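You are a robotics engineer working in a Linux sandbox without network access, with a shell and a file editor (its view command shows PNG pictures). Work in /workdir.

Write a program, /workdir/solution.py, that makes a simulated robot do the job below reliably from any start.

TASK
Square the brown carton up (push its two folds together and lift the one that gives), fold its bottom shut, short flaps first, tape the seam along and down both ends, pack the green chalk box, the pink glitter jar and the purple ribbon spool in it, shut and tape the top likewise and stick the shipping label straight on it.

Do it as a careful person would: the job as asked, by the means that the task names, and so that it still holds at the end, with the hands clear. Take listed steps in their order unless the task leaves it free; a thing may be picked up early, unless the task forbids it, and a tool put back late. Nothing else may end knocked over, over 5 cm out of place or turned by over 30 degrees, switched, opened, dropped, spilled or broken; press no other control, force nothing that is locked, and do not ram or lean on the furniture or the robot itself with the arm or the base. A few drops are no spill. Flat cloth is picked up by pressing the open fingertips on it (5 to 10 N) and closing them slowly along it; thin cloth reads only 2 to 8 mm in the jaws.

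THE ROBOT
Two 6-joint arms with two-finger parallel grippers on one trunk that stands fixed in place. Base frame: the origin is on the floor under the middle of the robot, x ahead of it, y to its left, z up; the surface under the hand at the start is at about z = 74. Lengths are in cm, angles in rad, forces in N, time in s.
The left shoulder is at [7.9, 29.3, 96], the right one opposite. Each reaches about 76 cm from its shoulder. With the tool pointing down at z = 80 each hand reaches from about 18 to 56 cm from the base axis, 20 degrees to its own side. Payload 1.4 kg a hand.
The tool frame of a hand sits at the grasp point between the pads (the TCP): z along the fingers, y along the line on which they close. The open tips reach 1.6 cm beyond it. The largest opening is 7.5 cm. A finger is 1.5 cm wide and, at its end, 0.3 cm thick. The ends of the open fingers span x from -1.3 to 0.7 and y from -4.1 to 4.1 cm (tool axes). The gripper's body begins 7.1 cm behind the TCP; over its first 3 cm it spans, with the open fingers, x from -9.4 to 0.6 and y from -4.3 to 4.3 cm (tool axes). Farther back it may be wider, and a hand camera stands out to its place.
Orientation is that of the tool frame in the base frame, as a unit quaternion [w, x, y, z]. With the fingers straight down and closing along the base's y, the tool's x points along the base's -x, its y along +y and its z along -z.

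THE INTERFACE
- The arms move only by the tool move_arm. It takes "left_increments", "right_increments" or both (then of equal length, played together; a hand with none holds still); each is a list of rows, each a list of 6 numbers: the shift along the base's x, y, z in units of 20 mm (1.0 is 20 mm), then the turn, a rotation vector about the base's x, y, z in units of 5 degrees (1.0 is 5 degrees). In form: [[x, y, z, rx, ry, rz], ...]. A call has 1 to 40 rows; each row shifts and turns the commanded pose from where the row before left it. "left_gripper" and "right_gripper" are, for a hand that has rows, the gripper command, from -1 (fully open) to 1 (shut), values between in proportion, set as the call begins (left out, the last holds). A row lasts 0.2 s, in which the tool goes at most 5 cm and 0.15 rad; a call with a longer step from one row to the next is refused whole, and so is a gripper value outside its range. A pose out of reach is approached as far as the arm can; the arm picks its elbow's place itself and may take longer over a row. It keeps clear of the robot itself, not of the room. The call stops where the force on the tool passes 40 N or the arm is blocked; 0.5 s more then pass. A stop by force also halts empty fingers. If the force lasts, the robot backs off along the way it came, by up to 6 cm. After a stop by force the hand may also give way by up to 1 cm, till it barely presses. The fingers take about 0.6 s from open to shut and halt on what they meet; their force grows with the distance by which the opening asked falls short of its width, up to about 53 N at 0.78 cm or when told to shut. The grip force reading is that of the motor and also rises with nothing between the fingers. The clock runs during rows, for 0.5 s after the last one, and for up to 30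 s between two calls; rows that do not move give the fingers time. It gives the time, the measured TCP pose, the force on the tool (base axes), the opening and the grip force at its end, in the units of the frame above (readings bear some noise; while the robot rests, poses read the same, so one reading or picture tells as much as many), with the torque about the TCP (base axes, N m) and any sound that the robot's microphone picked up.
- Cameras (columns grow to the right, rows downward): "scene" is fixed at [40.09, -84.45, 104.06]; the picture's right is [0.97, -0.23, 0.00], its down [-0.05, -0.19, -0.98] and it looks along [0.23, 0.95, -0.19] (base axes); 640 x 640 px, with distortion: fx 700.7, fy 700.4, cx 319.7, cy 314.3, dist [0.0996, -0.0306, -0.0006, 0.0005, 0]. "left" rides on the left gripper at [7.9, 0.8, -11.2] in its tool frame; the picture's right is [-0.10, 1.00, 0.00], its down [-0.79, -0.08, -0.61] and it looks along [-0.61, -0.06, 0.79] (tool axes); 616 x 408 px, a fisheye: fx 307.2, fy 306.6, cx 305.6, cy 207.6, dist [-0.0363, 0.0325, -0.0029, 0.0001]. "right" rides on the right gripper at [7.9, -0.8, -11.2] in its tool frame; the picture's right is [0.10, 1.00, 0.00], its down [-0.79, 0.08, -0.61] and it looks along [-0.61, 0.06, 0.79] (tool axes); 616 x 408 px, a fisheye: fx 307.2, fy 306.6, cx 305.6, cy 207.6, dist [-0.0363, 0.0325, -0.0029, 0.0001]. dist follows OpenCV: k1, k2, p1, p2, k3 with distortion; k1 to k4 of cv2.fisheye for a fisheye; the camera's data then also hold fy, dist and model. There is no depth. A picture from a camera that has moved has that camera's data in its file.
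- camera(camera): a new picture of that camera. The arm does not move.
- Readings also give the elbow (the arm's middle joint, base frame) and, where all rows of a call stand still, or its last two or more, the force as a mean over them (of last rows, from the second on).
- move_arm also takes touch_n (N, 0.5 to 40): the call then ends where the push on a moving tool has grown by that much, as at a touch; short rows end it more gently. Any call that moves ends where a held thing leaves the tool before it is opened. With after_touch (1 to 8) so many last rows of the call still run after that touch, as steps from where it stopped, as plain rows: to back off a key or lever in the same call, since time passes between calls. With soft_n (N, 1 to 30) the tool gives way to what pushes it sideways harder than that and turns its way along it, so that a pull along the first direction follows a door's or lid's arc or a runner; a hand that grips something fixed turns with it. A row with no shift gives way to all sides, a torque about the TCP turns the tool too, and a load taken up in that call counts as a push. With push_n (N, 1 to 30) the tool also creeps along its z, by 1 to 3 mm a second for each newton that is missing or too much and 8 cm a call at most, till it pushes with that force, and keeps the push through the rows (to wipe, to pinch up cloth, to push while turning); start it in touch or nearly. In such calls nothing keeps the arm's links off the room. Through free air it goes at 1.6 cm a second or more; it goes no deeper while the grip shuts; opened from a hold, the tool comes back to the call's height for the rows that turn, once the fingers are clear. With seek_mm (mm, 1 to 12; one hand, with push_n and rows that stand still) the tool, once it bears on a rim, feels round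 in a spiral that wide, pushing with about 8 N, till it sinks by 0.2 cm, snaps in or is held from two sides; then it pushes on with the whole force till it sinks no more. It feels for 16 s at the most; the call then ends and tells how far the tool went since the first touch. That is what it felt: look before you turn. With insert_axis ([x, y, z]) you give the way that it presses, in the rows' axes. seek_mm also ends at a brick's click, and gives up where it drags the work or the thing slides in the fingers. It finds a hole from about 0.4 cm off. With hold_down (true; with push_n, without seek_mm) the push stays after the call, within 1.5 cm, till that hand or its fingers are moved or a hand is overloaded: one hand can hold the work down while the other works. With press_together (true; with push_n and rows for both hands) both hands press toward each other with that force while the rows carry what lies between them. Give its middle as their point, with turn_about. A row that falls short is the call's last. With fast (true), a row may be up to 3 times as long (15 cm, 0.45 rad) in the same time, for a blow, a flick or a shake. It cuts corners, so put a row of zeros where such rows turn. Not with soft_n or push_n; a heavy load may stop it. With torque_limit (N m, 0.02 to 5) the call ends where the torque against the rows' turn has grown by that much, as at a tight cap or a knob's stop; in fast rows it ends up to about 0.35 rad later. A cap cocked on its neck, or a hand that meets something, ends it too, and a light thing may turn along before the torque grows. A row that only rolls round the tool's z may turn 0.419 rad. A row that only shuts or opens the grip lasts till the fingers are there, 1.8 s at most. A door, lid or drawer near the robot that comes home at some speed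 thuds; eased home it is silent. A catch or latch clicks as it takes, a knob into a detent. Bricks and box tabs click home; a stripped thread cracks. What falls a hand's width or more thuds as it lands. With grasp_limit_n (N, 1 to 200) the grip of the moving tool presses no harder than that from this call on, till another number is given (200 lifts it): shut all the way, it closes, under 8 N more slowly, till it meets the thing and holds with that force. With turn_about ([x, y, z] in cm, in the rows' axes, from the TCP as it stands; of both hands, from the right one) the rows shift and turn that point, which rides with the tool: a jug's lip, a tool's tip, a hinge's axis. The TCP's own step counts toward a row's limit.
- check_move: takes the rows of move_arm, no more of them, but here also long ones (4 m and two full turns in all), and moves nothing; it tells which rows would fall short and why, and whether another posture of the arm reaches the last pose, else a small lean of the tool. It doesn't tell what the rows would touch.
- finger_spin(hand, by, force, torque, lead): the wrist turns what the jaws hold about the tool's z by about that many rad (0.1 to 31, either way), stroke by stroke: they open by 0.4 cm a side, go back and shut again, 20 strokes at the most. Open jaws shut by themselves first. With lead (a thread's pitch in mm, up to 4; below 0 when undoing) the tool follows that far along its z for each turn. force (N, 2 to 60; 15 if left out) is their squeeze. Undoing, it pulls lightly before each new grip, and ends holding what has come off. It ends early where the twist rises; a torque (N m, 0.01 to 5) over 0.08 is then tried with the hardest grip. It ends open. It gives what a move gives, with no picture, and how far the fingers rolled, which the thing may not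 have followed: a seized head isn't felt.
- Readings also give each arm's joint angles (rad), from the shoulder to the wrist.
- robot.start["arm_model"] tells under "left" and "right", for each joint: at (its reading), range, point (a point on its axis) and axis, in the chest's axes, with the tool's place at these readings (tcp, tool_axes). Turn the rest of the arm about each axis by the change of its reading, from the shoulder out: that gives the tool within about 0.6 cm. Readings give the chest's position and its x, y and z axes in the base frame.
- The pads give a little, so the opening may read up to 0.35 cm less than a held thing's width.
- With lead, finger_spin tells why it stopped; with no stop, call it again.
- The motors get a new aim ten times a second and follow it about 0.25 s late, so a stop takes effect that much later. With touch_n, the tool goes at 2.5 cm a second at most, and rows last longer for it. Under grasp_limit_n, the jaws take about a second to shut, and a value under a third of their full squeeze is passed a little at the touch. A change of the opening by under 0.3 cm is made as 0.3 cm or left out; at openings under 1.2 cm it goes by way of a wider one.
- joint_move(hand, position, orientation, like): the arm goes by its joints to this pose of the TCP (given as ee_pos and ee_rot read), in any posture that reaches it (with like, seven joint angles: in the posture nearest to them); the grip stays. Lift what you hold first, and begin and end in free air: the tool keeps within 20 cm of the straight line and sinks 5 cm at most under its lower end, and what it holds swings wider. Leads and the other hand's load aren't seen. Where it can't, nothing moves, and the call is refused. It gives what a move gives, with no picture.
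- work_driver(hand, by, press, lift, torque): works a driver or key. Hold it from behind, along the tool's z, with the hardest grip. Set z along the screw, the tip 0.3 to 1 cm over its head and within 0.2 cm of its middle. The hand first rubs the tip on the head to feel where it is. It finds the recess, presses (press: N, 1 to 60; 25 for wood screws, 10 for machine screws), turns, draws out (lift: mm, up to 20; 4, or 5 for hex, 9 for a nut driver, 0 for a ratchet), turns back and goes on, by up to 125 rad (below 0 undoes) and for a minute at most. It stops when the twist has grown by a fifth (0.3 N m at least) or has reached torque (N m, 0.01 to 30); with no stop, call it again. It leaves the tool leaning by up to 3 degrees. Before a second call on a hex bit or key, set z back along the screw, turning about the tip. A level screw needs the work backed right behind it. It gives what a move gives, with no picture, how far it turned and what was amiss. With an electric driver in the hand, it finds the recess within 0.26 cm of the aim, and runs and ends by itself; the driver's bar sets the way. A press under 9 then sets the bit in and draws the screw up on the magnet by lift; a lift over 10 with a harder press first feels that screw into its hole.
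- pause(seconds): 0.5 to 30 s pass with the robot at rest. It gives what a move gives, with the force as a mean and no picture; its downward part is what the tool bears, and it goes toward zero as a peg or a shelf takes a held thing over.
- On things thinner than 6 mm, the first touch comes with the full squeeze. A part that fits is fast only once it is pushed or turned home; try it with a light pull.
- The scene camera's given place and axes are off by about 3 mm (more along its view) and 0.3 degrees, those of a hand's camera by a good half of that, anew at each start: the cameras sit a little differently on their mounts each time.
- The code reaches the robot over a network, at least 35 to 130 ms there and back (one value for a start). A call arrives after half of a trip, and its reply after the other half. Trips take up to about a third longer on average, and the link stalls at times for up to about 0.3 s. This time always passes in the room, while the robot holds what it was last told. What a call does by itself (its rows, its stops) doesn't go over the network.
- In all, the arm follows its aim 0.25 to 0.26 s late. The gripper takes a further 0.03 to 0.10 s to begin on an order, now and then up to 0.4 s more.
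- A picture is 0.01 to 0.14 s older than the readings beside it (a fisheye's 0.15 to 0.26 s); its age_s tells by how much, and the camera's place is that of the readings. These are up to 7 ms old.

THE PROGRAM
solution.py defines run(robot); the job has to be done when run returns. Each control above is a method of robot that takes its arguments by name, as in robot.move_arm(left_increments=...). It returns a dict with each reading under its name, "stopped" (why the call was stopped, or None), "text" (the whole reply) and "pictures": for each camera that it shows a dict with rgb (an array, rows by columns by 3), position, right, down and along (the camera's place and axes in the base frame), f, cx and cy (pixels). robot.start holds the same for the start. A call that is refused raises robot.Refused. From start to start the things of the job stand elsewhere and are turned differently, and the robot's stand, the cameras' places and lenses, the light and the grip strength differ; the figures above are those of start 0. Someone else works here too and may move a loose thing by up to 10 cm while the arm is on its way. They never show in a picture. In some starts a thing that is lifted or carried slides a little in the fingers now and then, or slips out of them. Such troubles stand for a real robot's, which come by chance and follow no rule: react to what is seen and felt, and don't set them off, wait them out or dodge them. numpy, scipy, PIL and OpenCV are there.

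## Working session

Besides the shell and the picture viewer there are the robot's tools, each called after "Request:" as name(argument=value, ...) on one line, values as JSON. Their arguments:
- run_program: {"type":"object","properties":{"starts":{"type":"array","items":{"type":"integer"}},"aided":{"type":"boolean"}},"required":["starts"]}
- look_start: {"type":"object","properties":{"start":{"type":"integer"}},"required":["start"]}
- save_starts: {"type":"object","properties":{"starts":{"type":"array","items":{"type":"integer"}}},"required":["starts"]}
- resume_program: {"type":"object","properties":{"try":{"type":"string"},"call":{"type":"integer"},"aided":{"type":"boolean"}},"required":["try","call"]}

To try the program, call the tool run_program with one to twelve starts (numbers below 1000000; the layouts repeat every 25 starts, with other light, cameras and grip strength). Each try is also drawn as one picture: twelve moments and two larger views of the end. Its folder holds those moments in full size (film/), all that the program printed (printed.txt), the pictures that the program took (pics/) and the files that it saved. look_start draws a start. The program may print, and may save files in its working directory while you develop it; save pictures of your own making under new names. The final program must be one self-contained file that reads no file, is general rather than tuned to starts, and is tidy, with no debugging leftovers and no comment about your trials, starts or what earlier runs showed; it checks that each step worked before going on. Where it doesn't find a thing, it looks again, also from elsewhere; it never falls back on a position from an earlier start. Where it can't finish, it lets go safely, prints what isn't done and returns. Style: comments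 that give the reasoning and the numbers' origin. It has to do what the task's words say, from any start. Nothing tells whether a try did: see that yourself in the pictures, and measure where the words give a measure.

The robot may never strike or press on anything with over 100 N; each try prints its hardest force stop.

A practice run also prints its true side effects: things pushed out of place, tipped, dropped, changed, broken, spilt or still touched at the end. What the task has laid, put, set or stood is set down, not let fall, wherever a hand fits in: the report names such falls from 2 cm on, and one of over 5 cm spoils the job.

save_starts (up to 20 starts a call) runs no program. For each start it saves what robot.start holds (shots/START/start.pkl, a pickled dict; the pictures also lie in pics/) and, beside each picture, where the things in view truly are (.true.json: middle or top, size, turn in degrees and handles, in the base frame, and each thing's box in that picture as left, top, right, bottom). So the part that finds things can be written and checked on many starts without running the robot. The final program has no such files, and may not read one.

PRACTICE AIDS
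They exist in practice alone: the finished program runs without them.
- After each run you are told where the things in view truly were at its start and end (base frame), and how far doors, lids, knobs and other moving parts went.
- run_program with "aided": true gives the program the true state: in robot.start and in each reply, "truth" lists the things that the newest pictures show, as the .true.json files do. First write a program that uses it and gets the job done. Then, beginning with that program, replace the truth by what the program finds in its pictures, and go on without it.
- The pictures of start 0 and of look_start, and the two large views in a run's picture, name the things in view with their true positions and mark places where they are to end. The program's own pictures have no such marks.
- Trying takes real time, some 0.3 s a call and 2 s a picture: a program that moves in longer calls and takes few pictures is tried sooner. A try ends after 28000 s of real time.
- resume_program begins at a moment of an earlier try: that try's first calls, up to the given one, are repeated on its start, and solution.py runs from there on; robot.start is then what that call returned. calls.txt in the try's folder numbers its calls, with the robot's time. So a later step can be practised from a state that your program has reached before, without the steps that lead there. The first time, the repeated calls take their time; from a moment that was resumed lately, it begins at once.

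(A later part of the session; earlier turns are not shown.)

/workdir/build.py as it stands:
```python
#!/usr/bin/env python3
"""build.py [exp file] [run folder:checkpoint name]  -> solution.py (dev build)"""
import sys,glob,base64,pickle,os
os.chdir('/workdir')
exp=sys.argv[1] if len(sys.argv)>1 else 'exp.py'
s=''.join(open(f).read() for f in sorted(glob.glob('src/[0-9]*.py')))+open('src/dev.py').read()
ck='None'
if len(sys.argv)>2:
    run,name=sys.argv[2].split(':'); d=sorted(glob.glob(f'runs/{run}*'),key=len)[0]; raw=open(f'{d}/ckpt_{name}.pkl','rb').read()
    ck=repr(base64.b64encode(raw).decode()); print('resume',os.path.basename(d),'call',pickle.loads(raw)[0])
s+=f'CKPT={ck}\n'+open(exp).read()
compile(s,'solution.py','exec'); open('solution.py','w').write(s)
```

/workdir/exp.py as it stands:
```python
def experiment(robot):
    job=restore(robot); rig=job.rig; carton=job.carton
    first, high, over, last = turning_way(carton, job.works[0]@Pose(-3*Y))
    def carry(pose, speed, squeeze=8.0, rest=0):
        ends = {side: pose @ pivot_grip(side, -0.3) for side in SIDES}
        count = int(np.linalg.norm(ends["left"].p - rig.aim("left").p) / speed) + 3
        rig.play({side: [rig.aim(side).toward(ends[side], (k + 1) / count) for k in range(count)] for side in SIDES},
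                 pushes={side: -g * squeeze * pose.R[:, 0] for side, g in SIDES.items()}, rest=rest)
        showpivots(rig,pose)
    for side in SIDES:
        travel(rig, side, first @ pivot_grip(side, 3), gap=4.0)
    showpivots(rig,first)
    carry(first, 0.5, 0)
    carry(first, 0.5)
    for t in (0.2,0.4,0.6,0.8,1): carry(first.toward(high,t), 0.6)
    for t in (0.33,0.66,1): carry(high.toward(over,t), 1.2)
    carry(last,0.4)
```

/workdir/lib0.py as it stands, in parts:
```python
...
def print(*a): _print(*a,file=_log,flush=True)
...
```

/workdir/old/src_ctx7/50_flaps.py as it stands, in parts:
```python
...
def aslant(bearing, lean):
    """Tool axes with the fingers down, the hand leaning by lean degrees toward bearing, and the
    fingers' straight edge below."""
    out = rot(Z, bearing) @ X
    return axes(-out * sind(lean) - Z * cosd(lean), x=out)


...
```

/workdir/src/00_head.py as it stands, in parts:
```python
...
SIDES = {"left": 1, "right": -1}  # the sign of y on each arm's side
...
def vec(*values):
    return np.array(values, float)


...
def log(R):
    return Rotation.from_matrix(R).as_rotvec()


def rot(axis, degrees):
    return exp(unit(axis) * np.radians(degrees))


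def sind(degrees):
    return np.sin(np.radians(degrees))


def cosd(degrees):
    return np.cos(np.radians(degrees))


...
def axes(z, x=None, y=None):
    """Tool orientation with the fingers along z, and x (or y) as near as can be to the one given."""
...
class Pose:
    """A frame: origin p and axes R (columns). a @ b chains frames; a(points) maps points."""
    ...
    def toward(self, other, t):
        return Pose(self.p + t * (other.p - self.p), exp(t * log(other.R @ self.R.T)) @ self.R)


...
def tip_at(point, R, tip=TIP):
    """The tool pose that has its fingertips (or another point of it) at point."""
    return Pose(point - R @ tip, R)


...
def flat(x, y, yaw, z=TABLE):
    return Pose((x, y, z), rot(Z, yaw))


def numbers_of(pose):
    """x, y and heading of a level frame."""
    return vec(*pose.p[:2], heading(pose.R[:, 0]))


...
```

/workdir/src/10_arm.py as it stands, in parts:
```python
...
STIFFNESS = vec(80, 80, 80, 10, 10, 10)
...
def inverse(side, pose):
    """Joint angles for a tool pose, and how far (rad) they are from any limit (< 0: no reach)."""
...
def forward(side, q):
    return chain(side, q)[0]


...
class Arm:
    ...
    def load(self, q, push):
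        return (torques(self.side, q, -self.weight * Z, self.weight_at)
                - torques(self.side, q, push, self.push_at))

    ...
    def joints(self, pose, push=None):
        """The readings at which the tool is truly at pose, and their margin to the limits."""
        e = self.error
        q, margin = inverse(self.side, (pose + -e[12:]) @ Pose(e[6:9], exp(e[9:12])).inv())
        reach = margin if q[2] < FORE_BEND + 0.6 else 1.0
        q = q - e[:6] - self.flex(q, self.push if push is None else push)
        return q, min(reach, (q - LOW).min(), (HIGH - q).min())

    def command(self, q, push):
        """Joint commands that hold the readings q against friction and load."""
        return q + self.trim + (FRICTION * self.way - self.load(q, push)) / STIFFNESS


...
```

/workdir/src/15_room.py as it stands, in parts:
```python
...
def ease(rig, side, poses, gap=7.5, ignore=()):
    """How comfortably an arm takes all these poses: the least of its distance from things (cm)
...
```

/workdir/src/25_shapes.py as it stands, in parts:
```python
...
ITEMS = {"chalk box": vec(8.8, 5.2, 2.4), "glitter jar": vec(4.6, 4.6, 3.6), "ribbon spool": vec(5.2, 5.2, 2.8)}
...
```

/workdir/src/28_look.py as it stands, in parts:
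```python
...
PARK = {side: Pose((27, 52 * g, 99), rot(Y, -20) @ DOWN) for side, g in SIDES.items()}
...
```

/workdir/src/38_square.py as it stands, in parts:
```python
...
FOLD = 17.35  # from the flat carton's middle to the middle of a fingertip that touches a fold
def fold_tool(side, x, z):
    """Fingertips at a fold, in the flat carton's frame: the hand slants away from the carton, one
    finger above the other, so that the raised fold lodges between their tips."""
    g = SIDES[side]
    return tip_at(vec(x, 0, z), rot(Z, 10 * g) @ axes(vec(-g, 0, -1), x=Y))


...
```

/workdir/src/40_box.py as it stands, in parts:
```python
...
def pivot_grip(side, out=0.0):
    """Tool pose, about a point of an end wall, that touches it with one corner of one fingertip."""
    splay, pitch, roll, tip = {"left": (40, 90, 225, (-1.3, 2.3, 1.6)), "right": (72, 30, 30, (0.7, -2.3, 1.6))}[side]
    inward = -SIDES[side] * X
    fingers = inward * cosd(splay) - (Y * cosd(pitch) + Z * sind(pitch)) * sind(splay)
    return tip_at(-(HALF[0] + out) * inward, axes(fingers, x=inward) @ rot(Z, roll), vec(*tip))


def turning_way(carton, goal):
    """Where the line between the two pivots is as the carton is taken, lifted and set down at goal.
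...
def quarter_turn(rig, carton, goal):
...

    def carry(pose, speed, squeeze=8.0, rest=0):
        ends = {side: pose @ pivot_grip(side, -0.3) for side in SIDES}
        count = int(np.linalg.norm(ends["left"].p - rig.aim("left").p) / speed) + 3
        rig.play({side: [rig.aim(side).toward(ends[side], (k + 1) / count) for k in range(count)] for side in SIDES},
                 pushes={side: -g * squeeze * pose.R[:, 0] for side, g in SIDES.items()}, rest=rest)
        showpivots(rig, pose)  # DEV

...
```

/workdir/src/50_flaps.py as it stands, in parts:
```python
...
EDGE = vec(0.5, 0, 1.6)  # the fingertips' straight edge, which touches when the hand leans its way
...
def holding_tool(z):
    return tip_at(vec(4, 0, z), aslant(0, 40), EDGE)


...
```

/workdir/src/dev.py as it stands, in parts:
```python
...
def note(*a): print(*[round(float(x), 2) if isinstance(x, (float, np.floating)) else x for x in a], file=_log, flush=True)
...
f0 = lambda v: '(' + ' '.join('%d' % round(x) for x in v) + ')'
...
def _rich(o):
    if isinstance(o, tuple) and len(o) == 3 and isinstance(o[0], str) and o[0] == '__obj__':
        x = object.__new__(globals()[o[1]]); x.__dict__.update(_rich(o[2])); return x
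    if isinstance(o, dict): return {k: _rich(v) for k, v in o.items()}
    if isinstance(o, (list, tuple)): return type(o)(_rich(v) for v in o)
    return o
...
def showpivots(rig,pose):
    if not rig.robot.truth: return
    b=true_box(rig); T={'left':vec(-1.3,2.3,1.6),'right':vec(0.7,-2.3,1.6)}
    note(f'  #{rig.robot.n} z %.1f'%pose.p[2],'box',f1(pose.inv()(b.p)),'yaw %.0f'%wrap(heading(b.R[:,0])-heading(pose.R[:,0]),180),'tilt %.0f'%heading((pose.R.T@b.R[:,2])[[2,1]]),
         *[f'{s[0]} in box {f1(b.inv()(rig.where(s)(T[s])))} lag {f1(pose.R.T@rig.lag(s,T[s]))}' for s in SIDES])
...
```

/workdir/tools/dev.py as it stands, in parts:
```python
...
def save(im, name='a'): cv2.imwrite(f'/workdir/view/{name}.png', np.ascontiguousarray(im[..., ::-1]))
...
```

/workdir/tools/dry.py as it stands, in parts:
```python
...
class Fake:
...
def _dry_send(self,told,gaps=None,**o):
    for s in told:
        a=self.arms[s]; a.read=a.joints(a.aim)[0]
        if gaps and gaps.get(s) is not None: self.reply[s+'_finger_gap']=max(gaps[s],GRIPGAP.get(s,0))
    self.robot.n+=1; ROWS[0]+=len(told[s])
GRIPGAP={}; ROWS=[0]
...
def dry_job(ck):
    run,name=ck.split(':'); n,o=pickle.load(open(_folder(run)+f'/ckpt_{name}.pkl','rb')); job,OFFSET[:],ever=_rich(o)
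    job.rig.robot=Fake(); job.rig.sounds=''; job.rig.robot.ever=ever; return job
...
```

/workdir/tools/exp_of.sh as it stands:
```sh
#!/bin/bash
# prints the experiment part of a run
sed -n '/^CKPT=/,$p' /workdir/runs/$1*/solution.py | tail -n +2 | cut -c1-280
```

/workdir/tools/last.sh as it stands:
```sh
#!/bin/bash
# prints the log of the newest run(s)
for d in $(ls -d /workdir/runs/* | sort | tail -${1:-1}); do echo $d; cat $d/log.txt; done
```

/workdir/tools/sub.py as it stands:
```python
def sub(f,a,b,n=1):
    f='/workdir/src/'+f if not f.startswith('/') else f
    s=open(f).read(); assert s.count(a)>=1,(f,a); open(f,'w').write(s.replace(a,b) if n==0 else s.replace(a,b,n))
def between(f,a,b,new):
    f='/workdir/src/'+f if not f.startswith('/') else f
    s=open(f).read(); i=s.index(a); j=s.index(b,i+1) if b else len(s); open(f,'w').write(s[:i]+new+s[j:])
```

Request:
resume_program(try="079_start16", call=313, aided=true)

```text
start 16: the program ran to its end; ended at 660 s after 6 calls; force stops 0; side effects: none; picture: runs/080_start16/film.png
truly, at the start (base frame, cm): brown carton middle [49.1, -18.8, 74.2], turned -25.0 degrees; green chalk box middle [47.6, 6.9, 75.2], turned 154.0 degrees; brown carton inside top [47.2, -22.9, 81.3], turned -25.0 degrees; pink glitter jar middle [42.6, 19.6, 75.8], turned 144.0 degrees; purple ribbon spool middle [60.7, -4.2, 75.4], turned 5.0 degrees; shipping label middle [57.7, 25.9, 81.5], turned -99.0 degrees; brown carton left bottom flap middle [42.9, -25.0, 74.8], turned to 0.0 degrees (shut 90.0, open 0.0); brown carton left wall middle [46.4, -17.5, 74.8], turned to 2.0 degrees (shut 90.0, open 0.0); brown carton front bottom flap middle [45.5, -26.6, 74.2], turned to 0.0 degrees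 (shut 90.0, open 0.0); brown carton left top flap middle [49.9, -10.1, 74.8], turned to 0.0 degrees (shut 90.0, open 0.0); brown carton front top flap middle [52.8, -11.0, 74.2], turned to 0.0 degrees (shut 90.0, open 0.0); brown carton back bottom flap middle [58.1, -32.6, 75.1], turned to 0.0 degrees (shut 90.0, open 0.0); brown carton back wall middle [61.8, -24.8, 75.1], turned to 178.0 degrees (shut 90.0, open 0.0); label feeder middle [60.9, 25.3, 77.7], turned -99.0 degrees; brown carton back top flap middle [65.5, -16.9, 75.1], turned to 0.0 degrees (shut 90.0, open 0.0)
truly, at the end (base frame, cm): brown carton middle [41.8, -21.5, 86.1], turned -44.0 degrees; green chalk box middle [39.3, 31.1, 75.2], turned 79.0 degrees; brown carton inside top [46.7, -16.3, 90.6], turned -44.0 degrees; pink glitter jar middle [42.6, 19.6, 75.8], turned 144.0 degrees; purple ribbon spool middle [49.9, 37.2, 75.4], turned 3.0 degrees; shipping label middle [57.7, 25.9, 81.5], turned -99.0 degrees; brown carton left wall middle [39.6, -9.5, 86.1], turned to 87.3 degrees (shut 90.0, open 0.0); brown carton right wall middle [54.3, -23.6, 86.1], turned to 87.3 degrees (shut 90.0, open 0.0); brown carton right bottom flap middle [51.9, -21.0, 90.8], turned to 89.9 degrees (shut 90.0, open 0.0); brown carton left top flap middle [39.7, -9.5, 77.9], turned to 0.3 degrees (shut 90.0, open 0.0); brown carton left bottom flap middle [42.1, -12.1, 90.8], turned to 89.9 degrees (shut 90.0, open 0.0); brown carton front bottom flap middle [44.2, -18.9, 91.2], turned to 90.3 degrees (shut 90.0, open 0.0); brown carton right top flap middle [54.3, -23.6, 77.9], turned to -0.0 degrees (shut 90.0, open 0.0); brown carton back bottom flap middle [49.7, -14.2, 91.2], turned to 90.2 degrees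 (shut 90.0, open 0.0); brown carton front top flap middle [41.8, -21.5, 77.5], turned to 1.1 degrees (shut 90.0, open 0.0); brown carton back wall middle [52.2, -11.6, 86.1], turned to 92.7 degrees (shut 90.0, open 0.0)
truly, parts that move: brown carton left bottom flap turns from 90 (shut) to 0 (open) degrees: 0 at the start, 0 to 149.5 on the way, 89.9 at the end; brown carton left wall turns from 90 (shut) to 0 (open) degrees: 2 at the start, 2 to 133.9 on the way, 87.3 at the end; brown carton front bottom flap turns from 90 (shut) to 0 (open) degrees: 0 at the start, -0.8 to 90.3 on the way, 90.3 at the end; brown carton left top flap turns from 90 (shut) to 0 (open) degrees: 0 at the start, 0 to 0.4 on the way, 0.3 at the end; brown carton front top flap turns from 90 (shut) to 0 (open) degrees: 0 at the start, -0.3 to 12.4 on the way, 1.1 at the end; brown carton back bottom flap turns from 90 (shut) to 0 (open) degrees: 0 at the start, -19.3 to 90.3 on the way, 90.2 at the end; brown carton back wall turns from 90 (shut) to 0 (open) degrees: 178 at the start, 46.1 to 178 on the way, 92.7 at the end; brown carton back top flap turns from 90 (shut) to 0 (open) degrees: 0 at the start, 0 to 2.3 on the way, 0.9 at the end
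```

```bash
cd /workdir; tools/last.sh | cut -c1-200
```

```text
/workdir/runs/080_start16
  #315 z 85.6 box 0.3 -4.6 0.5 yaw 1 tilt 180 l in box 13.5 -4.3 0.9 lag 0.3 -0.0 -0.3 r in box -13.6 -5.0 0.3 lag -0.0 0.1 0.2
  #316 z 85.6 box 0.4 -4.6 0.5 yaw 1 tilt 180 l in box 10.1 -4.2 0.9 lag 0.4 -0.2 -0.4 r in box -10.6 -4.9 0.8 lag -0.2 0.2 -0.3
  #317 z 85.6 box 0.4 -4.6 0.5 yaw 1 tilt 180 l in box 10.2 -3.9 1.0 lag 0.4 -0.5 -0.4 r in box -10.6 -5.0 0.8 lag -0.3 0.3 -0.3
  #318 z 86.8 box 0.7 -4.8 0.0 yaw 1 tilt 177 l in box 10.1 -4.0 1.0 lag 0.7 -0.6 -1.2 r in box -10.6 -5.0 0.9 lag 0.0 0.0 -0.2
  STOP 319 stopped in row 5 (left hand): the arm was blocked (hand on something outside); the commanded pose is now the measured one
TROUBLE stopped in row 5 (left hand): the arm was blocked (hand on something outside); the commanded pose is now the measured one []
```

```bash
cd /workdir; cat > /tmp/h2.py <<'EOF'
exec(open('/workdir/tools/dry.py').read())
for ck in ('079_start16:6','079_start8:6'):
  job=dry_job(ck); rig=job.rig; carton=job.carton
  first, high, over, last = turning_way(carton, job.works[0]@Pose(-3*Y))
  for s,g in SIDES.items():
    arm=rig.arms[s]
    for n,P in (('first',first),('mid',first.toward(high,.4)),('high',high),('over',over)):
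        p=P@pivot_grip(s,-0.3); F=-g*8*P.R[:,0]; q,m=arm.joints(p,F); arm.way=np.sign(q-arm.joints(p+-Z,F)[0]); c=arm.command(q,F)
        print(s,n,'m %.2f'%m,np.round(q,2).tolist(),'dist %.1f'%np.linalg.norm(forward(s,c).p-forward(s,q).p),np.round(c-q,2).tolist(),arm.way)
EOF
python3 /tmp/h2.py; rm -f view/a.png; python3 - <<'EOF'
from PIL import Image
im=Image.open('/workdir/runs/080_start16/film.png'); im.crop((0,600,1280,1000)).save('/workdir/view/a.png')
EOF
```

```text
left first m 1.00 [1.13, 0.53, 1.97, -0.28, 1.85, -0.56] dist 5.9 [-0.01, -0.02, -0.04, -0.12, 0.01, -0.01] [ 0. -1. -1.  1.  0.  0.]
left mid m 1.00 [1.12, 0.47, 1.94, -0.19, 1.85, -0.56] dist 5.7 [-0.01, -0.02, -0.04, -0.12, 0.01, -0.01] [ 0. -1. -1.  1.  0.  0.]
left high m 1.00 [1.12, 0.4, 1.88, -0.05, 1.85, -0.56] dist 5.3 [-0.01, -0.02, -0.04, -0.12, 0.01, -0.01] [ 0. -1. -1.  1.  0.  0.]
left over m 1.00 [0.96, 0.31, 2.01, -0.12, 1.73, -0.67] dist 5.6 [-0.0, -0.02, -0.04, -0.13, -0.01, -0.01] [ 0. -1. -1.  1.  0.  0.]
right first m 0.48 [-0.29, 0.88, 1.43, 0.63, 0.52, 0.94] dist 3.0 [0.04, -0.01, 0.01, 0.11, -0.05, -0.02] [ 0. -1. -1.  1.  0.  0.]
right mid m 0.48 [-0.29, 0.84, 1.41, 0.7, 0.52, 0.94] dist 3.0 [0.04, -0.01, 0.01, 0.11, -0.05, -0.02] [ 0. -1. -1.  1.  0.  0.]
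right high m 0.48 [-0.29, 0.78, 1.36, 0.81, 0.52, 0.94] dist 3.0 [0.04, -0.01, 0.01, 0.11, -0.05, -0.02] [ 0. -1. -1.  1.  0.  0.]
right over m 0.52 [-0.15, 0.84, 1.27, 0.61, 0.56, 1.2] dist 3.7 [0.04, -0.01, 0.01, 0.1, -0.08, -0.02] [ 0. -1. -1.  1.  0.  0.]
left first m 1.00 [1.11, 0.49, 2.04, -0.15, 1.88, -0.51] dist 6.3 [-0.01, -0.03, -0.04, -0.14, 0.01, -0.02] [ 0. -1. -1.  1.  0.  0.]
left mid m 1.00 [1.11, 0.43, 2.01, -0.06, 1.88, -0.51] dist 6.1 [-0.01, -0.02, -0.04, -0.14, 0.01, -0.02] [ 0. -1. -1.  1.  0.  0.]
left high m 1.00 [1.11, 0.35, 1.95, 0.08, 1.88, -0.51] dist 5.7 [-0.01, -0.02, -0.04, -0.14, 0.01, -0.02] [ 0. -1. -1.  1.  0.  0.]
left over m 0.98 [0.88, 0.27, 2.07, 0.0, 1.67, -0.69] dist 6.4 [-0.0, -0.02, -0.04, -0.15, -0.01, -0.02] [ 0. -1. -1.  1.  0.  0.]
right first m 0.42 [-0.24, 0.84, 1.52, 0.62, 0.46, 0.83] dist 2.8 [0.03, -0.01, 0.01, 0.1, -0.04, -0.01] [ 0. -1. -1.  1.  0.  0.]
right mid m 0.42 [-0.24, 0.79, 1.5, 0.69, 0.46, 0.83] dist 2.8 [0.03, -0.01, 0.01, 0.1, -0.04, -0.01] [ 0. -1. -1.  1.  0.  0.]
right high m 0.42 [-0.24, 0.73, 1.45, 0.8, 0.46, 0.83] dist 2.8 [0.03, -0.01, 0.01, 0.1, -0.04, -0.01] [ 0. -1. -1.  1.  0.  0.]
right over m 0.48 [-0.11, 0.79, 1.37, 0.54, 0.51, 1.16] dist 3.6 [0.04, -0.01, 0.01, 0.09, -0.08, -0.01] [ 0. -1. -1.  1.  0.  0.]
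```

View /workdir/view/a.png

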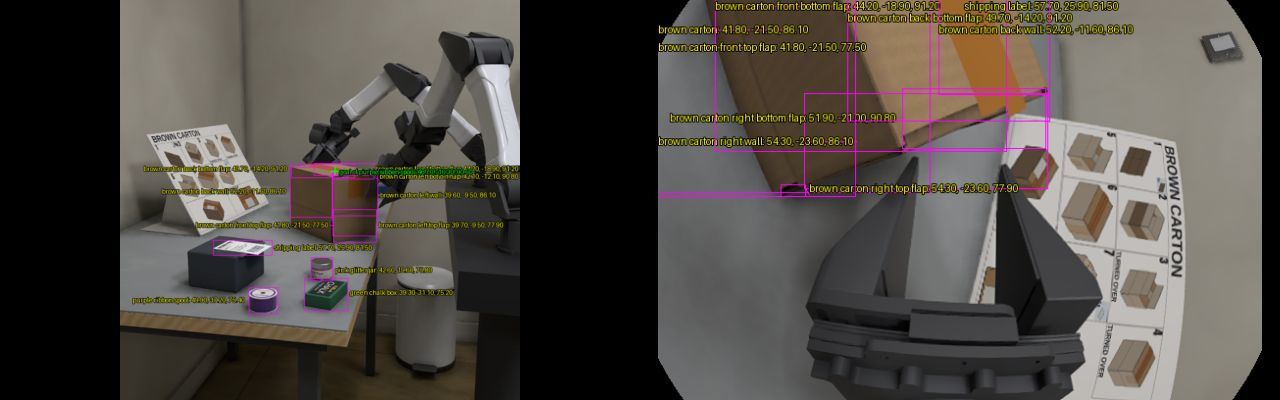

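```bash
cd /workdir; for f in $(grep -l "was blocked" runs/*/log.txt); do echo $f $(grep -c "was blocked" $f) $(grep -B1 -m1 "was blocked" $f | head -1 | cut -c1-110); done; cat > /tmp/h3.py <<'EOF'
exec(open('/workdir/tools/dry.py').read())
job=dry_job('079_start8:2'); rig=job.rig; P=job.squaring; u=P.R[:,0]
for s,g in SIDES.items():
    arm=rig.arms[s]; F=-16*(g*u+0.1*Z); q,m=arm.joints(P@fold_tool(s,g*FOLD,0),F); c=arm.command(q,F)
    print(s,'dist %.1f'%np.linalg.norm(forward(s,c).p-forward(s,q).p),np.round(c-q,2).tolist(),'rot %.2f'%np.linalg.norm(log(forward(s,c).R@forward(s,q).R.T)))
EOF
python3 /tmp/h3.py
```

```text
runs/023_start8/log.txt 2 gun ([44.3, -19.5, 91.0], -41.0, 92) []
runs/032_start8/log.txt 2 #110 box 45.1 -8.5 86.1 yaw 102 z 0.0 -0.0 -10.0 bB=12 bT=1 fB=8 fT=0 lB=72 rB=78 rT=0 rW=89
runs/039_start8/log.txt 1 #109 box 42.1 -6.3 80.4 yaw 94 z 10.0 0.7 -0.1 bB=1 bT=-1 fB=1 lB=0 lT=5 rB=0 rT=0 rW=61
runs/044_start8/log.txt 2 #124 box 45.6 -12.8 86.1 yaw 146 z -0.0 0.0 -10.0 bB=29 bT=2 fB=39 fT=0 lB=89 lT=6 rB=90 rW=90
runs/047_start8/log.txt 2 !! margin 191 right -0.42 [-0.07 1.48 0.24 1.83 0.56 -1.52]
runs/048_start8/log.txt 2 #202 box 60.1 -5.9 81.6 yaw 134 z -7.2 -6.9 -0.5 bB=90 bT=3 fB=90 fT=3 lB=90 lT=6 rB=90 rW=87
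runs/058_start8/log.txt 2 !! margin 215 left -0.03 [ 0.37 1.48 0.23 0.8 1.18 -0.41]
runs/061_start8/log.txt 2 #292 box 47.5 -14.6 79.2 yaw 131 z -0.0 -0.0 10.0 bB=90 bT=44 fB=90 fT=60 lB=90 lT=92 rT=93 rW=87
runs/062_start8/log.txt 2 #307 box 47.5 -14.8 79.2 yaw 138 z -0.0 0.0 10.0 bB=90 bT=90 fB=90 fT=90 lB=90 lT=92 rB=90 rT=93
runs/068_start8/log.txt 2 #410 150 behind 2.1 -0.4 F 5.3 4.6 box 46.7 -19.4 79.2 yaw 134 z (0 0 10) wall 87.5 B 90,90,90,90 T 132,162,
runs/071_start8/log.txt 2 #221 box 47.8 -17.5 86.1 yaw 138 z (0 0 -10) wall 87.2 B 92,99,77,79 T 0,-,0,-
runs/072_start8/log.txt 2 case (44, 4) 150 35 1.0
runs/079_start16/log.txt 2 #319 z 91.8 box 43.1 -18.8 86.2 yaw 129 z (-7 -5 5) wall 87.3 B 90,90,90,90 T 0,-,1,1
runs/079_start8/log.txt 2 confirm [-0.1 0. -0. ] 0.95 0.94
runs/080_start16/log.txt 2 #318 z 86.8 box 0.7 -4.8 0.0 yaw 1 tilt 177 l in box 10.1 -4.0 1.0 lag 0.7 -0.6 -1.2 r in box -10.6 -5.0 0.9
left dist 7.6 [0.07, -0.03, -0.04, -0.14, -0.12, 0.05] rot 0.24
right dist 6.5 [0.07, 0.02, 0.03, 0.16, -0.14, 0.05] rot 0.26
```

```bash
cd /workdir; python3 - <<'EOF'
s=open('exp.py').read()
s=s.replace('''    for t in (0.2,0.4,0.6,0.8,1): carry(first.toward(high,t), 0.6)
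''','''    try:
        for t in np.arange(0.1,1.01,0.1): carry(first.toward(high,t), 0.6); note('     ',np.round(rig.arms['left'].read,2).tolist(),np.round(inverse('left',rig.arms['left'].told)[0]-rig.arms['left'].read,2).tolist(),rig.reply['left_wrist_force'],rig.reply['left_elbow'])
    except Halted as e:
        showpivots(rig,first); note(rig.reply['text']); return
''')
open('exp.py','w').write(s)
EOF
./build.py exp.py 079_start16:6
```

```text
resume 079_start16 call 313
```

Request:
resume_program(try="079_start16", call=313, aided=true)

```text
start 16: the program ran to its end; ended at 673 s after 15 calls; force stops 0; side effects: none; picture: runs/081_start16/film.png
truly, at the start (base frame, cm): brown carton middle [49.1, -18.8, 74.2], turned -25.0 degrees; green chalk box middle [47.6, 6.9, 75.2], turned 154.0 degrees; brown carton inside top [47.2, -22.9, 81.3], turned -25.0 degrees; pink glitter jar middle [42.6, 19.6, 75.8], turned 144.0 degrees; purple ribbon spool middle [60.7, -4.2, 75.4], turned 5.0 degrees; shipping label middle [57.7, 25.9, 81.5], turned -99.0 degrees; brown carton left bottom flap middle [42.9, -25.0, 74.8], turned to 0.0 degrees (shut 90.0, open 0.0); brown carton left wall middle [46.4, -17.5, 74.8], turned to 2.0 degrees (shut 90.0, open 0.0); brown carton front bottom flap middle [45.5, -26.6, 74.2], turned to 0.0 degrees (shut 90.0, open 0.0); brown carton left top flap middle [49.9, -10.1, 74.8], turned to 0.0 degrees (shut 90.0, open 0.0); brown carton front top flap middle [52.8, -11.0, 74.2], turned to 0.0 degrees (shut 90.0, open 0.0); brown carton back bottom flap middle [58.1, -32.6, 75.1], turned to 0.0 degrees (shut 90.0, open 0.0); brown carton back wall middle [61.8, -24.8, 75.1], turned to 178.0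 degrees (shut 90.0, open 0.0); label feeder middle [60.9, 25.3, 77.7], turned -99.0 degrees; brown carton back top flap middle [65.5, -16.9, 75.1], turned to 0.0 degrees (shut 90.0, open 0.0)
truly, at the end (base frame, cm): brown carton middle [46.5, -16.0, 88.6], turned -51.0 degrees; green chalk box middle [39.3, 31.1, 75.2], turned 79.0 degrees; brown carton inside top [50.0, -13.2, 81.4], turned -51.0 degrees; pink glitter jar middle [42.6, 19.6, 75.8], turned 144.0 degrees; purple ribbon spool middle [49.9, 37.2, 75.4], turned 3.0 degrees; shipping label middle [57.7, 25.9, 81.5], turned -99.0 degrees; brown carton left wall middle [40.3, -8.3, 81.4], turned to 87.3 degrees (shut 90.0, open 0.0); brown carton left top flap middle [33.9, -13.6, 81.3], turned to 0.3 degrees (shut 90.0, open 0.0); brown carton left bottom flap middle [46.1, -8.1, 81.6], turned to 89.9 degrees (shut 90.0, open 0.0); brown carton right wall middle [53.1, -24.1, 81.4], turned to 87.3 degrees (shut 90.0, open 0.0); brown carton front top flap middle [39.8, -21.5, 88.5], turned to 0.6 degrees (shut 90.0, open 0.0); brown carton right top flap middle [46.7, -29.3, 81.3], turned to -0.0 degrees (shut 90.0, open 0.0); brown carton front bottom flap middle [50.4, -12.8, 85.0], turned to 90.2 degrees (shut 90.0, open 0.0); brown carton back bottom flap middle [50.8, -13.3, 77.8], turned to 90.1 degrees (shut 90.0, open 0.0); brown carton back wall middle [46.9, -16.4, 74.2], turned to 92.7 degrees (shut 90.0, open 0.0); brown carton back top flap middle [40.3, -21.9, 74.2], turned to 1.3 degrees (shut 90.0, open 0.0)
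truly, parts that move: brown carton left bottom flap turns from 90 (shut) to 0 (open) degrees: 0 at the start, 0 to 90 on the way, 89.9 at the end; brown carton left wall turns from 90 (shut) to 0 (open) degrees: 2 at the start, 2 to 87.3 on the way, 87.3 at the end; brown carton front bottom flap turns from 90 (shut) to 0 (open) degrees: 0 at the start, 0 to 90.3 on the way, 90.2 at the end; brown carton left top flap turns from 90 (shut) to 0 (open) degrees: 0 at the start, 0 to 0.3 on the way, 0.3 at the end; brown carton front top flap turns from 90 (shut) to 0 (open) degrees: 0 at the start, 0 to 0.6 on the way, 0.6 at the end; brown carton back bottom flap turns from 90 (shut) to 0 (open) degrees: 0 at the start, 0 to 90.3 on the way, 90.1 at the end; brown carton back wall turns from 90 (shut) to 0 (open) degrees: 178 at the start, 92.7 to 178 on the way, 92.7 at the end; brown carton back top flap turns from 90 (shut) to 0 (open) degrees: 0 at the start, 0 to 1.3 on the way, 1.3 at the end
```

```bash
cd /workdir; tools/last.sh | cut -c1-200
```

```text
/workdir/runs/081_start16
  #315 z 85.6 box 0.3 -4.6 0.5 yaw 1 tilt -180 l in box 13.5 -4.3 0.9 lag 0.3 0.0 -0.3 r in box -13.6 -5.0 0.2 lag -0.0 0.1 0.3
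  #316 z 85.6 box 0.4 -4.6 0.5 yaw 1 tilt 180 l in box 10.1 -4.3 0.8 lag 0.4 -0.1 -0.3 r in box -10.6 -5.0 0.8 lag -0.2 0.2 -0.3
  #317 z 85.6 box 0.4 -4.6 0.5 yaw 1 tilt 180 l in box 10.2 -3.9 1.0 lag 0.5 -0.5 -0.4 r in box -10.6 -5.0 0.8 lag -0.3 0.3 -0.3
  #318 z 86.2 box 0.5 -4.8 0.3 yaw 2 tilt 180 l in box 10.2 -4.0 0.9 lag 0.5 -0.5 -1.0 r in box -10.6 -5.1 0.9 lag -0.2 0.0 -0.2
      [1.12, 0.53, 1.97, -0.24, 1.85, -0.55] [-0.01, -0.03, -0.05, -0.13, 0.0, -0.03] [-5.2, 6.4, -3.4] [12.69, 16.3, 118.8]
  #319 z 86.8 box 0.7 -4.8 -0.0 yaw 1 tilt 178 l in box 10.1 -4.0 0.9 lag 0.6 -0.6 -1.2 r in box -10.6 -5.1 0.8 lag 0.0 0.1 -0.2
      [1.11, 0.51, 1.97, -0.22, 1.85, -0.55] [-0.01, -0.03, -0.05, -0.13, 0.0, -0.03] [-5.3, 6.2, -3.9] [12.59, 16.61, 118.99]
  #320 z 87.5 box 0.7 -4.8 -0.3 yaw 1 tilt 175 l in box 10.1 -4.0 0.9 lag 0.6 -0.6 -1.3 r in box -10.6 -5.1 0.9 lag 0.0 0.1 -0.2
      [1.12, 0.5, 1.96, -0.19, 1.85, -0.55] [-0.01, -0.04, -0.05, -0.14, 0.0, -0.03] [-5.4, 5.2, -4.4] [12.49, 16.78, 119.09]
  #321 z 88.1 box 0.7 -4.9 -0.6 yaw 1 tilt 172 l in box 10.1 -4.0 0.9 lag 0.7 -0.6 -1.4 r in box -10.6 -5.0 0.9 lag 0.1 0.1 -0.2
      [1.11, 0.49, 1.96, -0.18, 1.85, -0.56] [-0.01, -0.03, -0.05, -0.13, 0.0, -0.03] [-6.3, 6.6, -3.8] [12.32, 17.11, 119.3]
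  #322 z 88.7 box 0.6 -4.9 -0.9 yaw 0 tilt 167 l in box 10.1 -4.1 0.9 lag 0.6 -0.6 -1.2 r in box -10.6 -5.0 0.9 lag 0.0 0.1 -0.2
      [1.11, 0.47, 1.95, -0.16, 1.85, -0.55] [-0.01, -0.03, -0.05, -0.13, 0.0, -0.03] [-5.2, 5.9, -3.1] [12.1, 17.5, 119.51]
  #323 z 89.3 box 0.6 -4.9 -1.2 yaw 0 tilt 163 l in box 10.1 -4.1 0.9 lag 0.6 -0.6 -1.3 r in box -10.6 -5.0 0.9 lag 0.0 0.1 -0.2
      [1.11, 0.46, 1.94, -0.13, 1.85, -0.55] [-0.01, -0.03, -0.05, -0.13, 0.0, -0.03] [-5.3, 5.2, -4.3] [11.99, 17.69, 119.69]
  #324 z 89.9 box 0.5 -4.9 -1.7 yaw -0 tilt 159 l in box 10.1 -4.2 0.9 lag 0.6 -0.6 -1.4 r in box -10.6 -4.9 0.8 lag 0.0 0.0 -0.3
      [1.11, 0.45, 1.93, -0.11, 1.85, -0.55] [-0.01, -0.03, -0.06, -0.13, 0.0, -0.03] [-5.8, 6.2, -3.5] [11.91, 17.98, 119.8]
  #325 z 90.5 box 0.5 -4.8 -2.1 yaw -1 tilt 154 l in box 10.1 -4.2 1.0 lag 0.7 -0.7 -1.4 r in box -10.6 -4.9 0.8 lag 0.1 0.0 -0.3
      [1.11, 0.43, 1.92, -0.09, 1.85, -0.55] [-0.01, -0.03, -0.06, -0.13, 0.0, -0.03] [-5.9, 6.8, -4.0] [11.79, 18.3, 120.02]
  #326 z 91.2 box 0.4 -4.5 -2.7 yaw -1 tilt 145 l in box 10.2 -4.3 1.0 lag 0.6 -0.7 -1.4 r in box -10.6 -4.8 0.7 lag 0.0 0.0 -0.1
      [1.11, 0.42, 1.91, -0.07, 1.85, -0.55] [-0.01, -0.03, -0.06, -0.13, 0.0, -0.03] [-4.9, 6.1, -3.7] [11.6, 18.6, 120.1]
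  #327 z 91.8 box 0.2 0.2 -5.6 yaw -6 tilt 73 l in box 10.1 -4.8 1.7 lag 0.7 -0.7 -1.5 r in box -10.6 -4.9 0.1 lag 0.1 -0.0 0.2
      [1.11, 0.41, 1.9, -0.05, 1.85, -0.55] [-0.01, -0.03, -0.06, -0.13, 0.0, -0.03] [-5.0, 6.2, -4.7] [11.49, 18.8, 120.18]
  STOP 328 stopped in row 4 (left hand): the arm was blocked (hand on something outside); the commanded pose is now the measured one
TROUBLE stopped in row 4 (left hand): the arm was blocked (hand on something outside); the commanded pose is now the measured one []
```

```bash
cd /workdir; cat runs/072_start8/log.txt | cut -c1-190 | head -50; tools/exp_of.sh 072 | cut -c1-200 | head -30
```

```text
case (44, 4) 150 60 0.6
  STOP 213 stopped in row 2 (left hand): the force on the tool passed its limit at 43 N (the readings are from after the stop); the commanded pose is n
 stopped at 14 last (np.float64(12.5), np.float64(0.35), [0.0, 0.14, 0.06, 0.15, -0.01, 0.0], [1.4, -2.8, 38.2])
case (44, 4) 150 35 1.0
  STOP 231 stopped in row 2 (left hand): the arm was blocked (hand on something outside); the commanded pose is now the measured one
 stopped at 22 last (np.float64(12.1), np.float64(0.34), [0.0, 0.14, 0.08, 0.11, -0.01, 0.02], [-6.0, 5.2, 36.4])
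case (33, -2) 130 15 1.0
  STOP 254 stopped in row 2 (left hand): the arm was blocked (hand on something outside); the commanded pose is now the measured one
 stopped at 27 last (np.float64(8.4), np.float64(0.17), [-0.0, 0.15, 0.08, -0.06, -0.01, -0.0], [-0.4, 2.1, 37.2])
case (33, 4) 60 55 0.34
  STOP 277 stopped in row 2 (left hand): the force on the tool passed its limit at 41 N (the readings are from after the stop); the commanded pose is n
 stopped at 27 last (np.float64(9.3), np.float64(0.33), [0.0, 0.13, 0.03, -0.12, 0.33, -0.02], [-5.2, 2.4, 36.9])
def experiment(robot):
    job=restore(robot); rig=job.rig; arm=rig.arms['left']; park(rig,'right')
    for p,b,lean in (((44,4),150,60),((44,4),150,35),((33,-2),130,15),((33,4),60,55)):
        pose=tip_at(vec(*p,TABLE),aslant(b,lean),EDGE); note('case',p,b,lean,rig.margin('left',pose))
        try: travel(rig,'left',pose+3*Z,gap=3)
        except Trouble as e: note(e); continue
        rig.go('left',pose,speed=0.5)
        for F in range(8,34,1):
            try: rig.play({'left':[pose]*2},pushes={'left':-F*Z})
            except Halted: note(' stopped at',F,'last',last); break
            r=rig.reading('left'); last=(np.linalg.norm(arm.told.p-r.p).round(1),np.linalg.norm(log(arm.told.R@r.R.T)).round(2),(inverse('left',arm.told)[0]-arm.read).round(2).tolist(),rig.reply['left
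        else: note(' ok',last)
        arm.push=NO_PUSH; rig.go('left',pose+4*Z)
```

```bash
cd /workdir; python3 - <<'EOF'
exec(open('/workdir/tools/sub.py').read())
sub('40_box.py','squeeze=8.0','squeeze=6.5')
sub('50_flaps.py','return tip_at(vec(4, 0, z), aslant(0, 40), EDGE)','return tip_at(vec(6.5, 0, z), aslant(0, np.interp(z, (2, 7), (34, 40))), EDGE)')
sub('dev.py',"""        snd = [""","""        for s in told:
            e = (inverse(s, self.arms[s].told)[0] - self.arms[s].read)[:4]
            if np.abs(e).max() > 0.125: note('  ERR', self.robot.n, s, np.round(e, 3).tolist(), [f.name for f in traceback.extract_stack() if f.name not in ('play','_play2','_send2','send','go')][-1])
        snd = [""")
sub('/workdir/tools/dry.py',"""    if out:""","""        F=np.asarray((o.get('pushes') or (a and a[0]) or {}).get(s,self.arms[s].push),float); q=inverse(s,P[-1])[0]; e=(self.arms[s].load(q,F)/STIFFNESS)[:4]
        if np.abs(e).max()>0.105: out+=f' {s[0]} e={np.round(e,2).tolist()}'
    if out:""")
EOF
LAST=12 timeout 560 python3 tools/dryrun.py 079_start16:1 2>&1 | cut -c1-170 | head -70
```

```text
== 079_start16:1
-- make room 0
  place to fold and tape [ 46.5 -14.5 137. ] 1.16
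  place to fold and tape [ 50.  -14.5 137. ] 1.2
  place to pack [40. -2. 60.] 0.98
  stand 29 86 right [105, -1]
  place to square the carton [ 42. -16.  92.] 0.67
  moves chalk box left [ 46.4   7.7 154.5] [38. 32. 80.] 3
  moves ribbon spool left [59.6 -3.2  0. ] [48. 38.  0.] 3
  place to lay the gun [ 62.  -56.9  24. ] 1.07
-- square the carton 153
  dry#49 both:98  l e=[-0.07, 0.01, 0.03, 0.11] r e=[-0.07, -0.02, -0.03, -0.11]
  dry#50 arc:106  r e=[-0.07, -0.02, -0.03, -0.12] l e=[-0.07, 0.01, 0.03, 0.11]
  dry#51 arc:106  l e=[-0.06, 0.01, 0.03, 0.11]
-- stand it up 541
  stand 29 86 right [105, -1]
-- fold its bottom 663
  dry#84 fold_short:36  l m=0.94 arm=-0.4 r m=0.73 arm=0.3
  dry#85 fold_short:47  r m=0.67 arm=-0.4
  dry#93 crease_long:73  l e=[0.0, -0.03, -0.03, -0.12]
  dry#104 crease_long:73  l e=[0.0, -0.03, -0.03, -0.11]
  dry#105 crease_long:74  l e=[0.0, -0.03, -0.02, -0.12]
-- tape its bottom 937
  dry#130 hold_shut:99  l e=[0.0, -0.08, -0.05, -0.12]
  dry#131 roll:89  l e=[0.0, -0.08, -0.05, -0.12]
  dry#142 roll:89  l e=[0.0, -0.07, -0.05, -0.12]
  dry#149 roll:89  r m=0.55 arm=-0.2
  dry#150 roll:89  r m=0.56 arm=0.2 l m=0.45 arm=-0.1
  dry#151 roll:89  r m=0.56 arm=0.3 l m=0.45 arm=0.2
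  dry#152 roll:89  l m=0.45 arm=0.4
  dry#160 roll:89  l e=[0.0, -0.06, -0.05, -0.12]
  dry#161 roll:89  l e=[0.0, -0.06, -0.05, -0.12]
  dry#162 roll:89  l e=[0.0, -0.06, -0.05, -0.11]
-- turn it over 1429
  dry#177 carry:115  l e=[0.01, 0.01, 0.03, 0.12]
  dry#178 carry:115  l e=[0.01, 0.0, 0.02, 0.12]
  dry#179 carry:115  l e=[0.0, 0.0, 0.03, 0.12]
  dry#180 carry:115  l e=[0.0, 0.01, 0.03, 0.12]
  dry#188 carry:115  l e=[0.01, 0.01, 0.03, 0.12]
  dry#189 carry:115  l e=[0.01, 0.01, 0.03, 0.12]
  dry#190 carry:115  l e=[0.0, 0.01, 0.03, 0.12]
  dry#191 carry:115  l e=[0.0, 0.01, 0.03, 0.12]
-- pack it 1637
-- fold its top 2154
  dry#261 fold_short:36  l m=1.00 arm=-0.4 r m=0.88 arm=0.3
  dry#262 fold_short:47  r m=0.83 arm=-0.4
  dry#270 crease_long:73  l e=[0.0, -0.03, -0.03, -0.12]
  dry#281 crease_long:73  l e=[0.0, -0.03, -0.03, -0.11]
  dry#282 crease_long:74  l e=[0.0, -0.03, -0.02, -0.11]
-- tape its top 2509
  dry#298 hold_shut:99  l e=[0.0, -0.08, -0.05, -0.12]
  dry#299 roll:89  l e=[0.0, -0.08, -0.05, -0.12]
  dry#310 roll:89  l e=[0.0, -0.08, -0.05, -0.12]
  dry#317 roll:89  r m=0.44 arm=-0.2
  dry#318 roll:89  r m=0.45 arm=0.2 l m=0.43 arm=-0.1
  dry#319 roll:89  r m=0.45 arm=0.3 l m=0.43 arm=0.2
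  dry#320 roll:89  l m=0.43 arm=0.4
  dry#328 roll:89  l e=[0.0, -0.07, -0.05, -0.11]
  dry#329 roll:89  l e=[0.0, -0.07, -0.05, -0.11]
-- stick the label on 2948
  dry#343 take_label:21  l m=-0.24 
  dry#344 take_label:23  l m=-0.22 feeder=-1.2
  dry#345 take_label:24  l m=-0.08 feeder=-1.2
  dry#346 take_label:26  l m=-0.21 stand=0.1 left turret=-0.6 feeder=-0.8
  dry#347 stick_label:48  l m=-0.20 left turret=-0.4
-- put the gun back 3204
time 48 rows 3291
```

```bash
cd /workdir; ls /tmp/stock_*.pkl | wc -l; cat > /tmp/l1.py <<'EOF'
exec(open('/workdir/tools/dry.py').read())
import json
def lt(x,y,z,way,yaw,pitch,up=1):
    return tip_at(vec(x,y,z), rot(Z,yaw)@axes(vec(way*cosd(pitch),0,-sind(pitch)),y=up*Z))
for k in range(25):
    rig=_rich(pickle.load(open(f'/tmp/stock_{k}.pkl','rb'))); rig.robot=Fake(); rig.sounds=''
    for s in SIDES: rig.arms[s].aim=PARK[s]
    F=rig.things['feeder']; out=f'{k:2d} {f0(numbers_of(F))}'
    for pitch in (15,25):
        out+=' |'
        for yaw in (-45,-30,-15,0,15,30,45):
            t=F@lt(-3.2,0,7.5,1,yaw,pitch); P=[t,t+-4*t.R[:,2],t+F.R@vec(-4,0,1.5),t+F.R@vec(-7,0,5)]
            e=ease(rig,'left',P,2.5,('feeder',*ITEMS,'flat carton','gun'))
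            out+=' %4.1f'%e
    print(out)
top=flat(50,-14.5,137)+10.56*Z
for pitch in (15,25): print('place',pitch,[round(ease(rig,'left',[top@lt(x,3.2,z,-1,yaw,pitch) for x,z in ((2.8,7),(3,1.2),(11,8))],2.5,('feeder',*ITEMS,'flat carton','gun')),1) for yaw in (-45,-30,-15,0,15,30,45)])
EOF
python3 /tmp/l1.py
```

```text
7Traceback (most recent call last):
  File "/tmp/l1.py", line 6, in <module>
    rig=_rich(pickle.load(open(f'/tmp/stock_{k}.pkl','rb'))); rig.robot=Fake(); rig.sounds=''
                          ~~~~^^^^^^^^^^^^^^^^^^^^^^^^^^^^
FileNotFoundError: [Errno 2] No such file or directory: '/tmp/stock_0.pkl'
```

```bash
cd /workdir; ls /tmp/stock_*; grep -l "stock_" /tmp/*.py tools/*.py; ls -d runs/066* | wc -l; ls -d runs/066*| sed 's/.*start//' | tr '\n' ' '; cat src/30_calib.py | sed -n '/^def survey/,$p'
```

```text
/tmp/stock_1.pkl
/tmp/stock_11.pkl
/tmp/stock_16.pkl
/tmp/stock_18.pkl
/tmp/stock_19.pkl
/tmp/stock_24.pkl
/tmp/stock_6.pkl
/tmp/l1.py
/tmp/t1.py
/tmp/t2.py
/tmp/t3.py
tools/dryrun.py
8
0 1 11 16 18 19 24 6 def survey(rig):
    """Calibrates both arms on the flat carton, and finds everything in the same pictures."""
    # Till the table has been seen, the arms stay 10 cm above it and short of its far side.
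    rig.room = {"unseen": (Pose((60, 0, TABLE)), vec(40, 99, 8)), "far side": (Pose((83, 0, TABLE)), vec(20, 99, 28))}
    views = [rig.look(side) for side in SIDES]
    rig.play({side: rig.swing(side, PARK[side]) for side in SIDES})
    for _ in range(3):
        views.append(rig.look("scene"))
        if not recognise(rig, views, "flat carton"):
            find(rig, "flat carton", "right")
        carton = rig.things["flat carton"]
        for side in ("right", "left"):
            # Eight postures with the joints set as differently as can be, visited nearest first.
            options = vantages(rig, side, carton.p, (30, 38, 46), (10, 30, 50), ("unseen", "flat carton"))
            spread, chosen = vec(2, 1, 1, 1, 1, 0.6), options[:1]
            for _ in range(min(8, len(options)) - 1):
                chosen.append(max(options, key=lambda a: min(np.linalg.norm((a[0] - b[0]) * spread) for b in chosen)))
            while chosen:
                nearest = np.argmin([np.abs(q - rig.arms[side].read).max() for q, _, _ in chosen])
                views.append(look_from(rig, side, chosen.pop(nearest)[2]))
            park(rig, side)
        views.append(rig.look("scene"))
        if calibrated(rig, carton, views):
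            break
        views = []
    else:
        raise Trouble("the arms could not be calibrated")
    take_stock(rig, views)
    dump_views('survey.pkl', views, carton=carton, truth=rig.robot.ever)  # DEV


def calibrated(rig, carton, views):
    """Whether all views agree to a pixel after calibration; they don't if the carton was moved."""
    # Only the slots between the flaps tell its two ends apart.
    options = [(turned, [(view, match) for view in views if (match := match_flat(view, turned))])
               for turned in (carton, carton @ Pose(R=rot(Z, 180)))]
    carton, matches = max(options, key=lambda option: sum(len(match[0]) for _, match in option[1]))
    if len(matches) < 0.7 * len(views) or not calibrate(rig, carton, matches):
        return False
    for view in views:
        view.pose = view.placed(view.arm.error) if view.arm else view.pose @ rig.scene_error
    return True


def take_stock(rig, views):
    rig.things["table"] = search_table(views)
    unknown = {name: rig.room.pop(name) for name in ("unseen", "far side")}
    for name in ("leaflet", "feeder", "gun", "chalk box", "ribbon spool", "glitter jar"):
        if not recognise(rig, views, name):
            rig.room.update(unknown)
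            find(rig, name, "left")
            rig.room = {name: block for name, block in rig.room.items() if name not in unknown}
```

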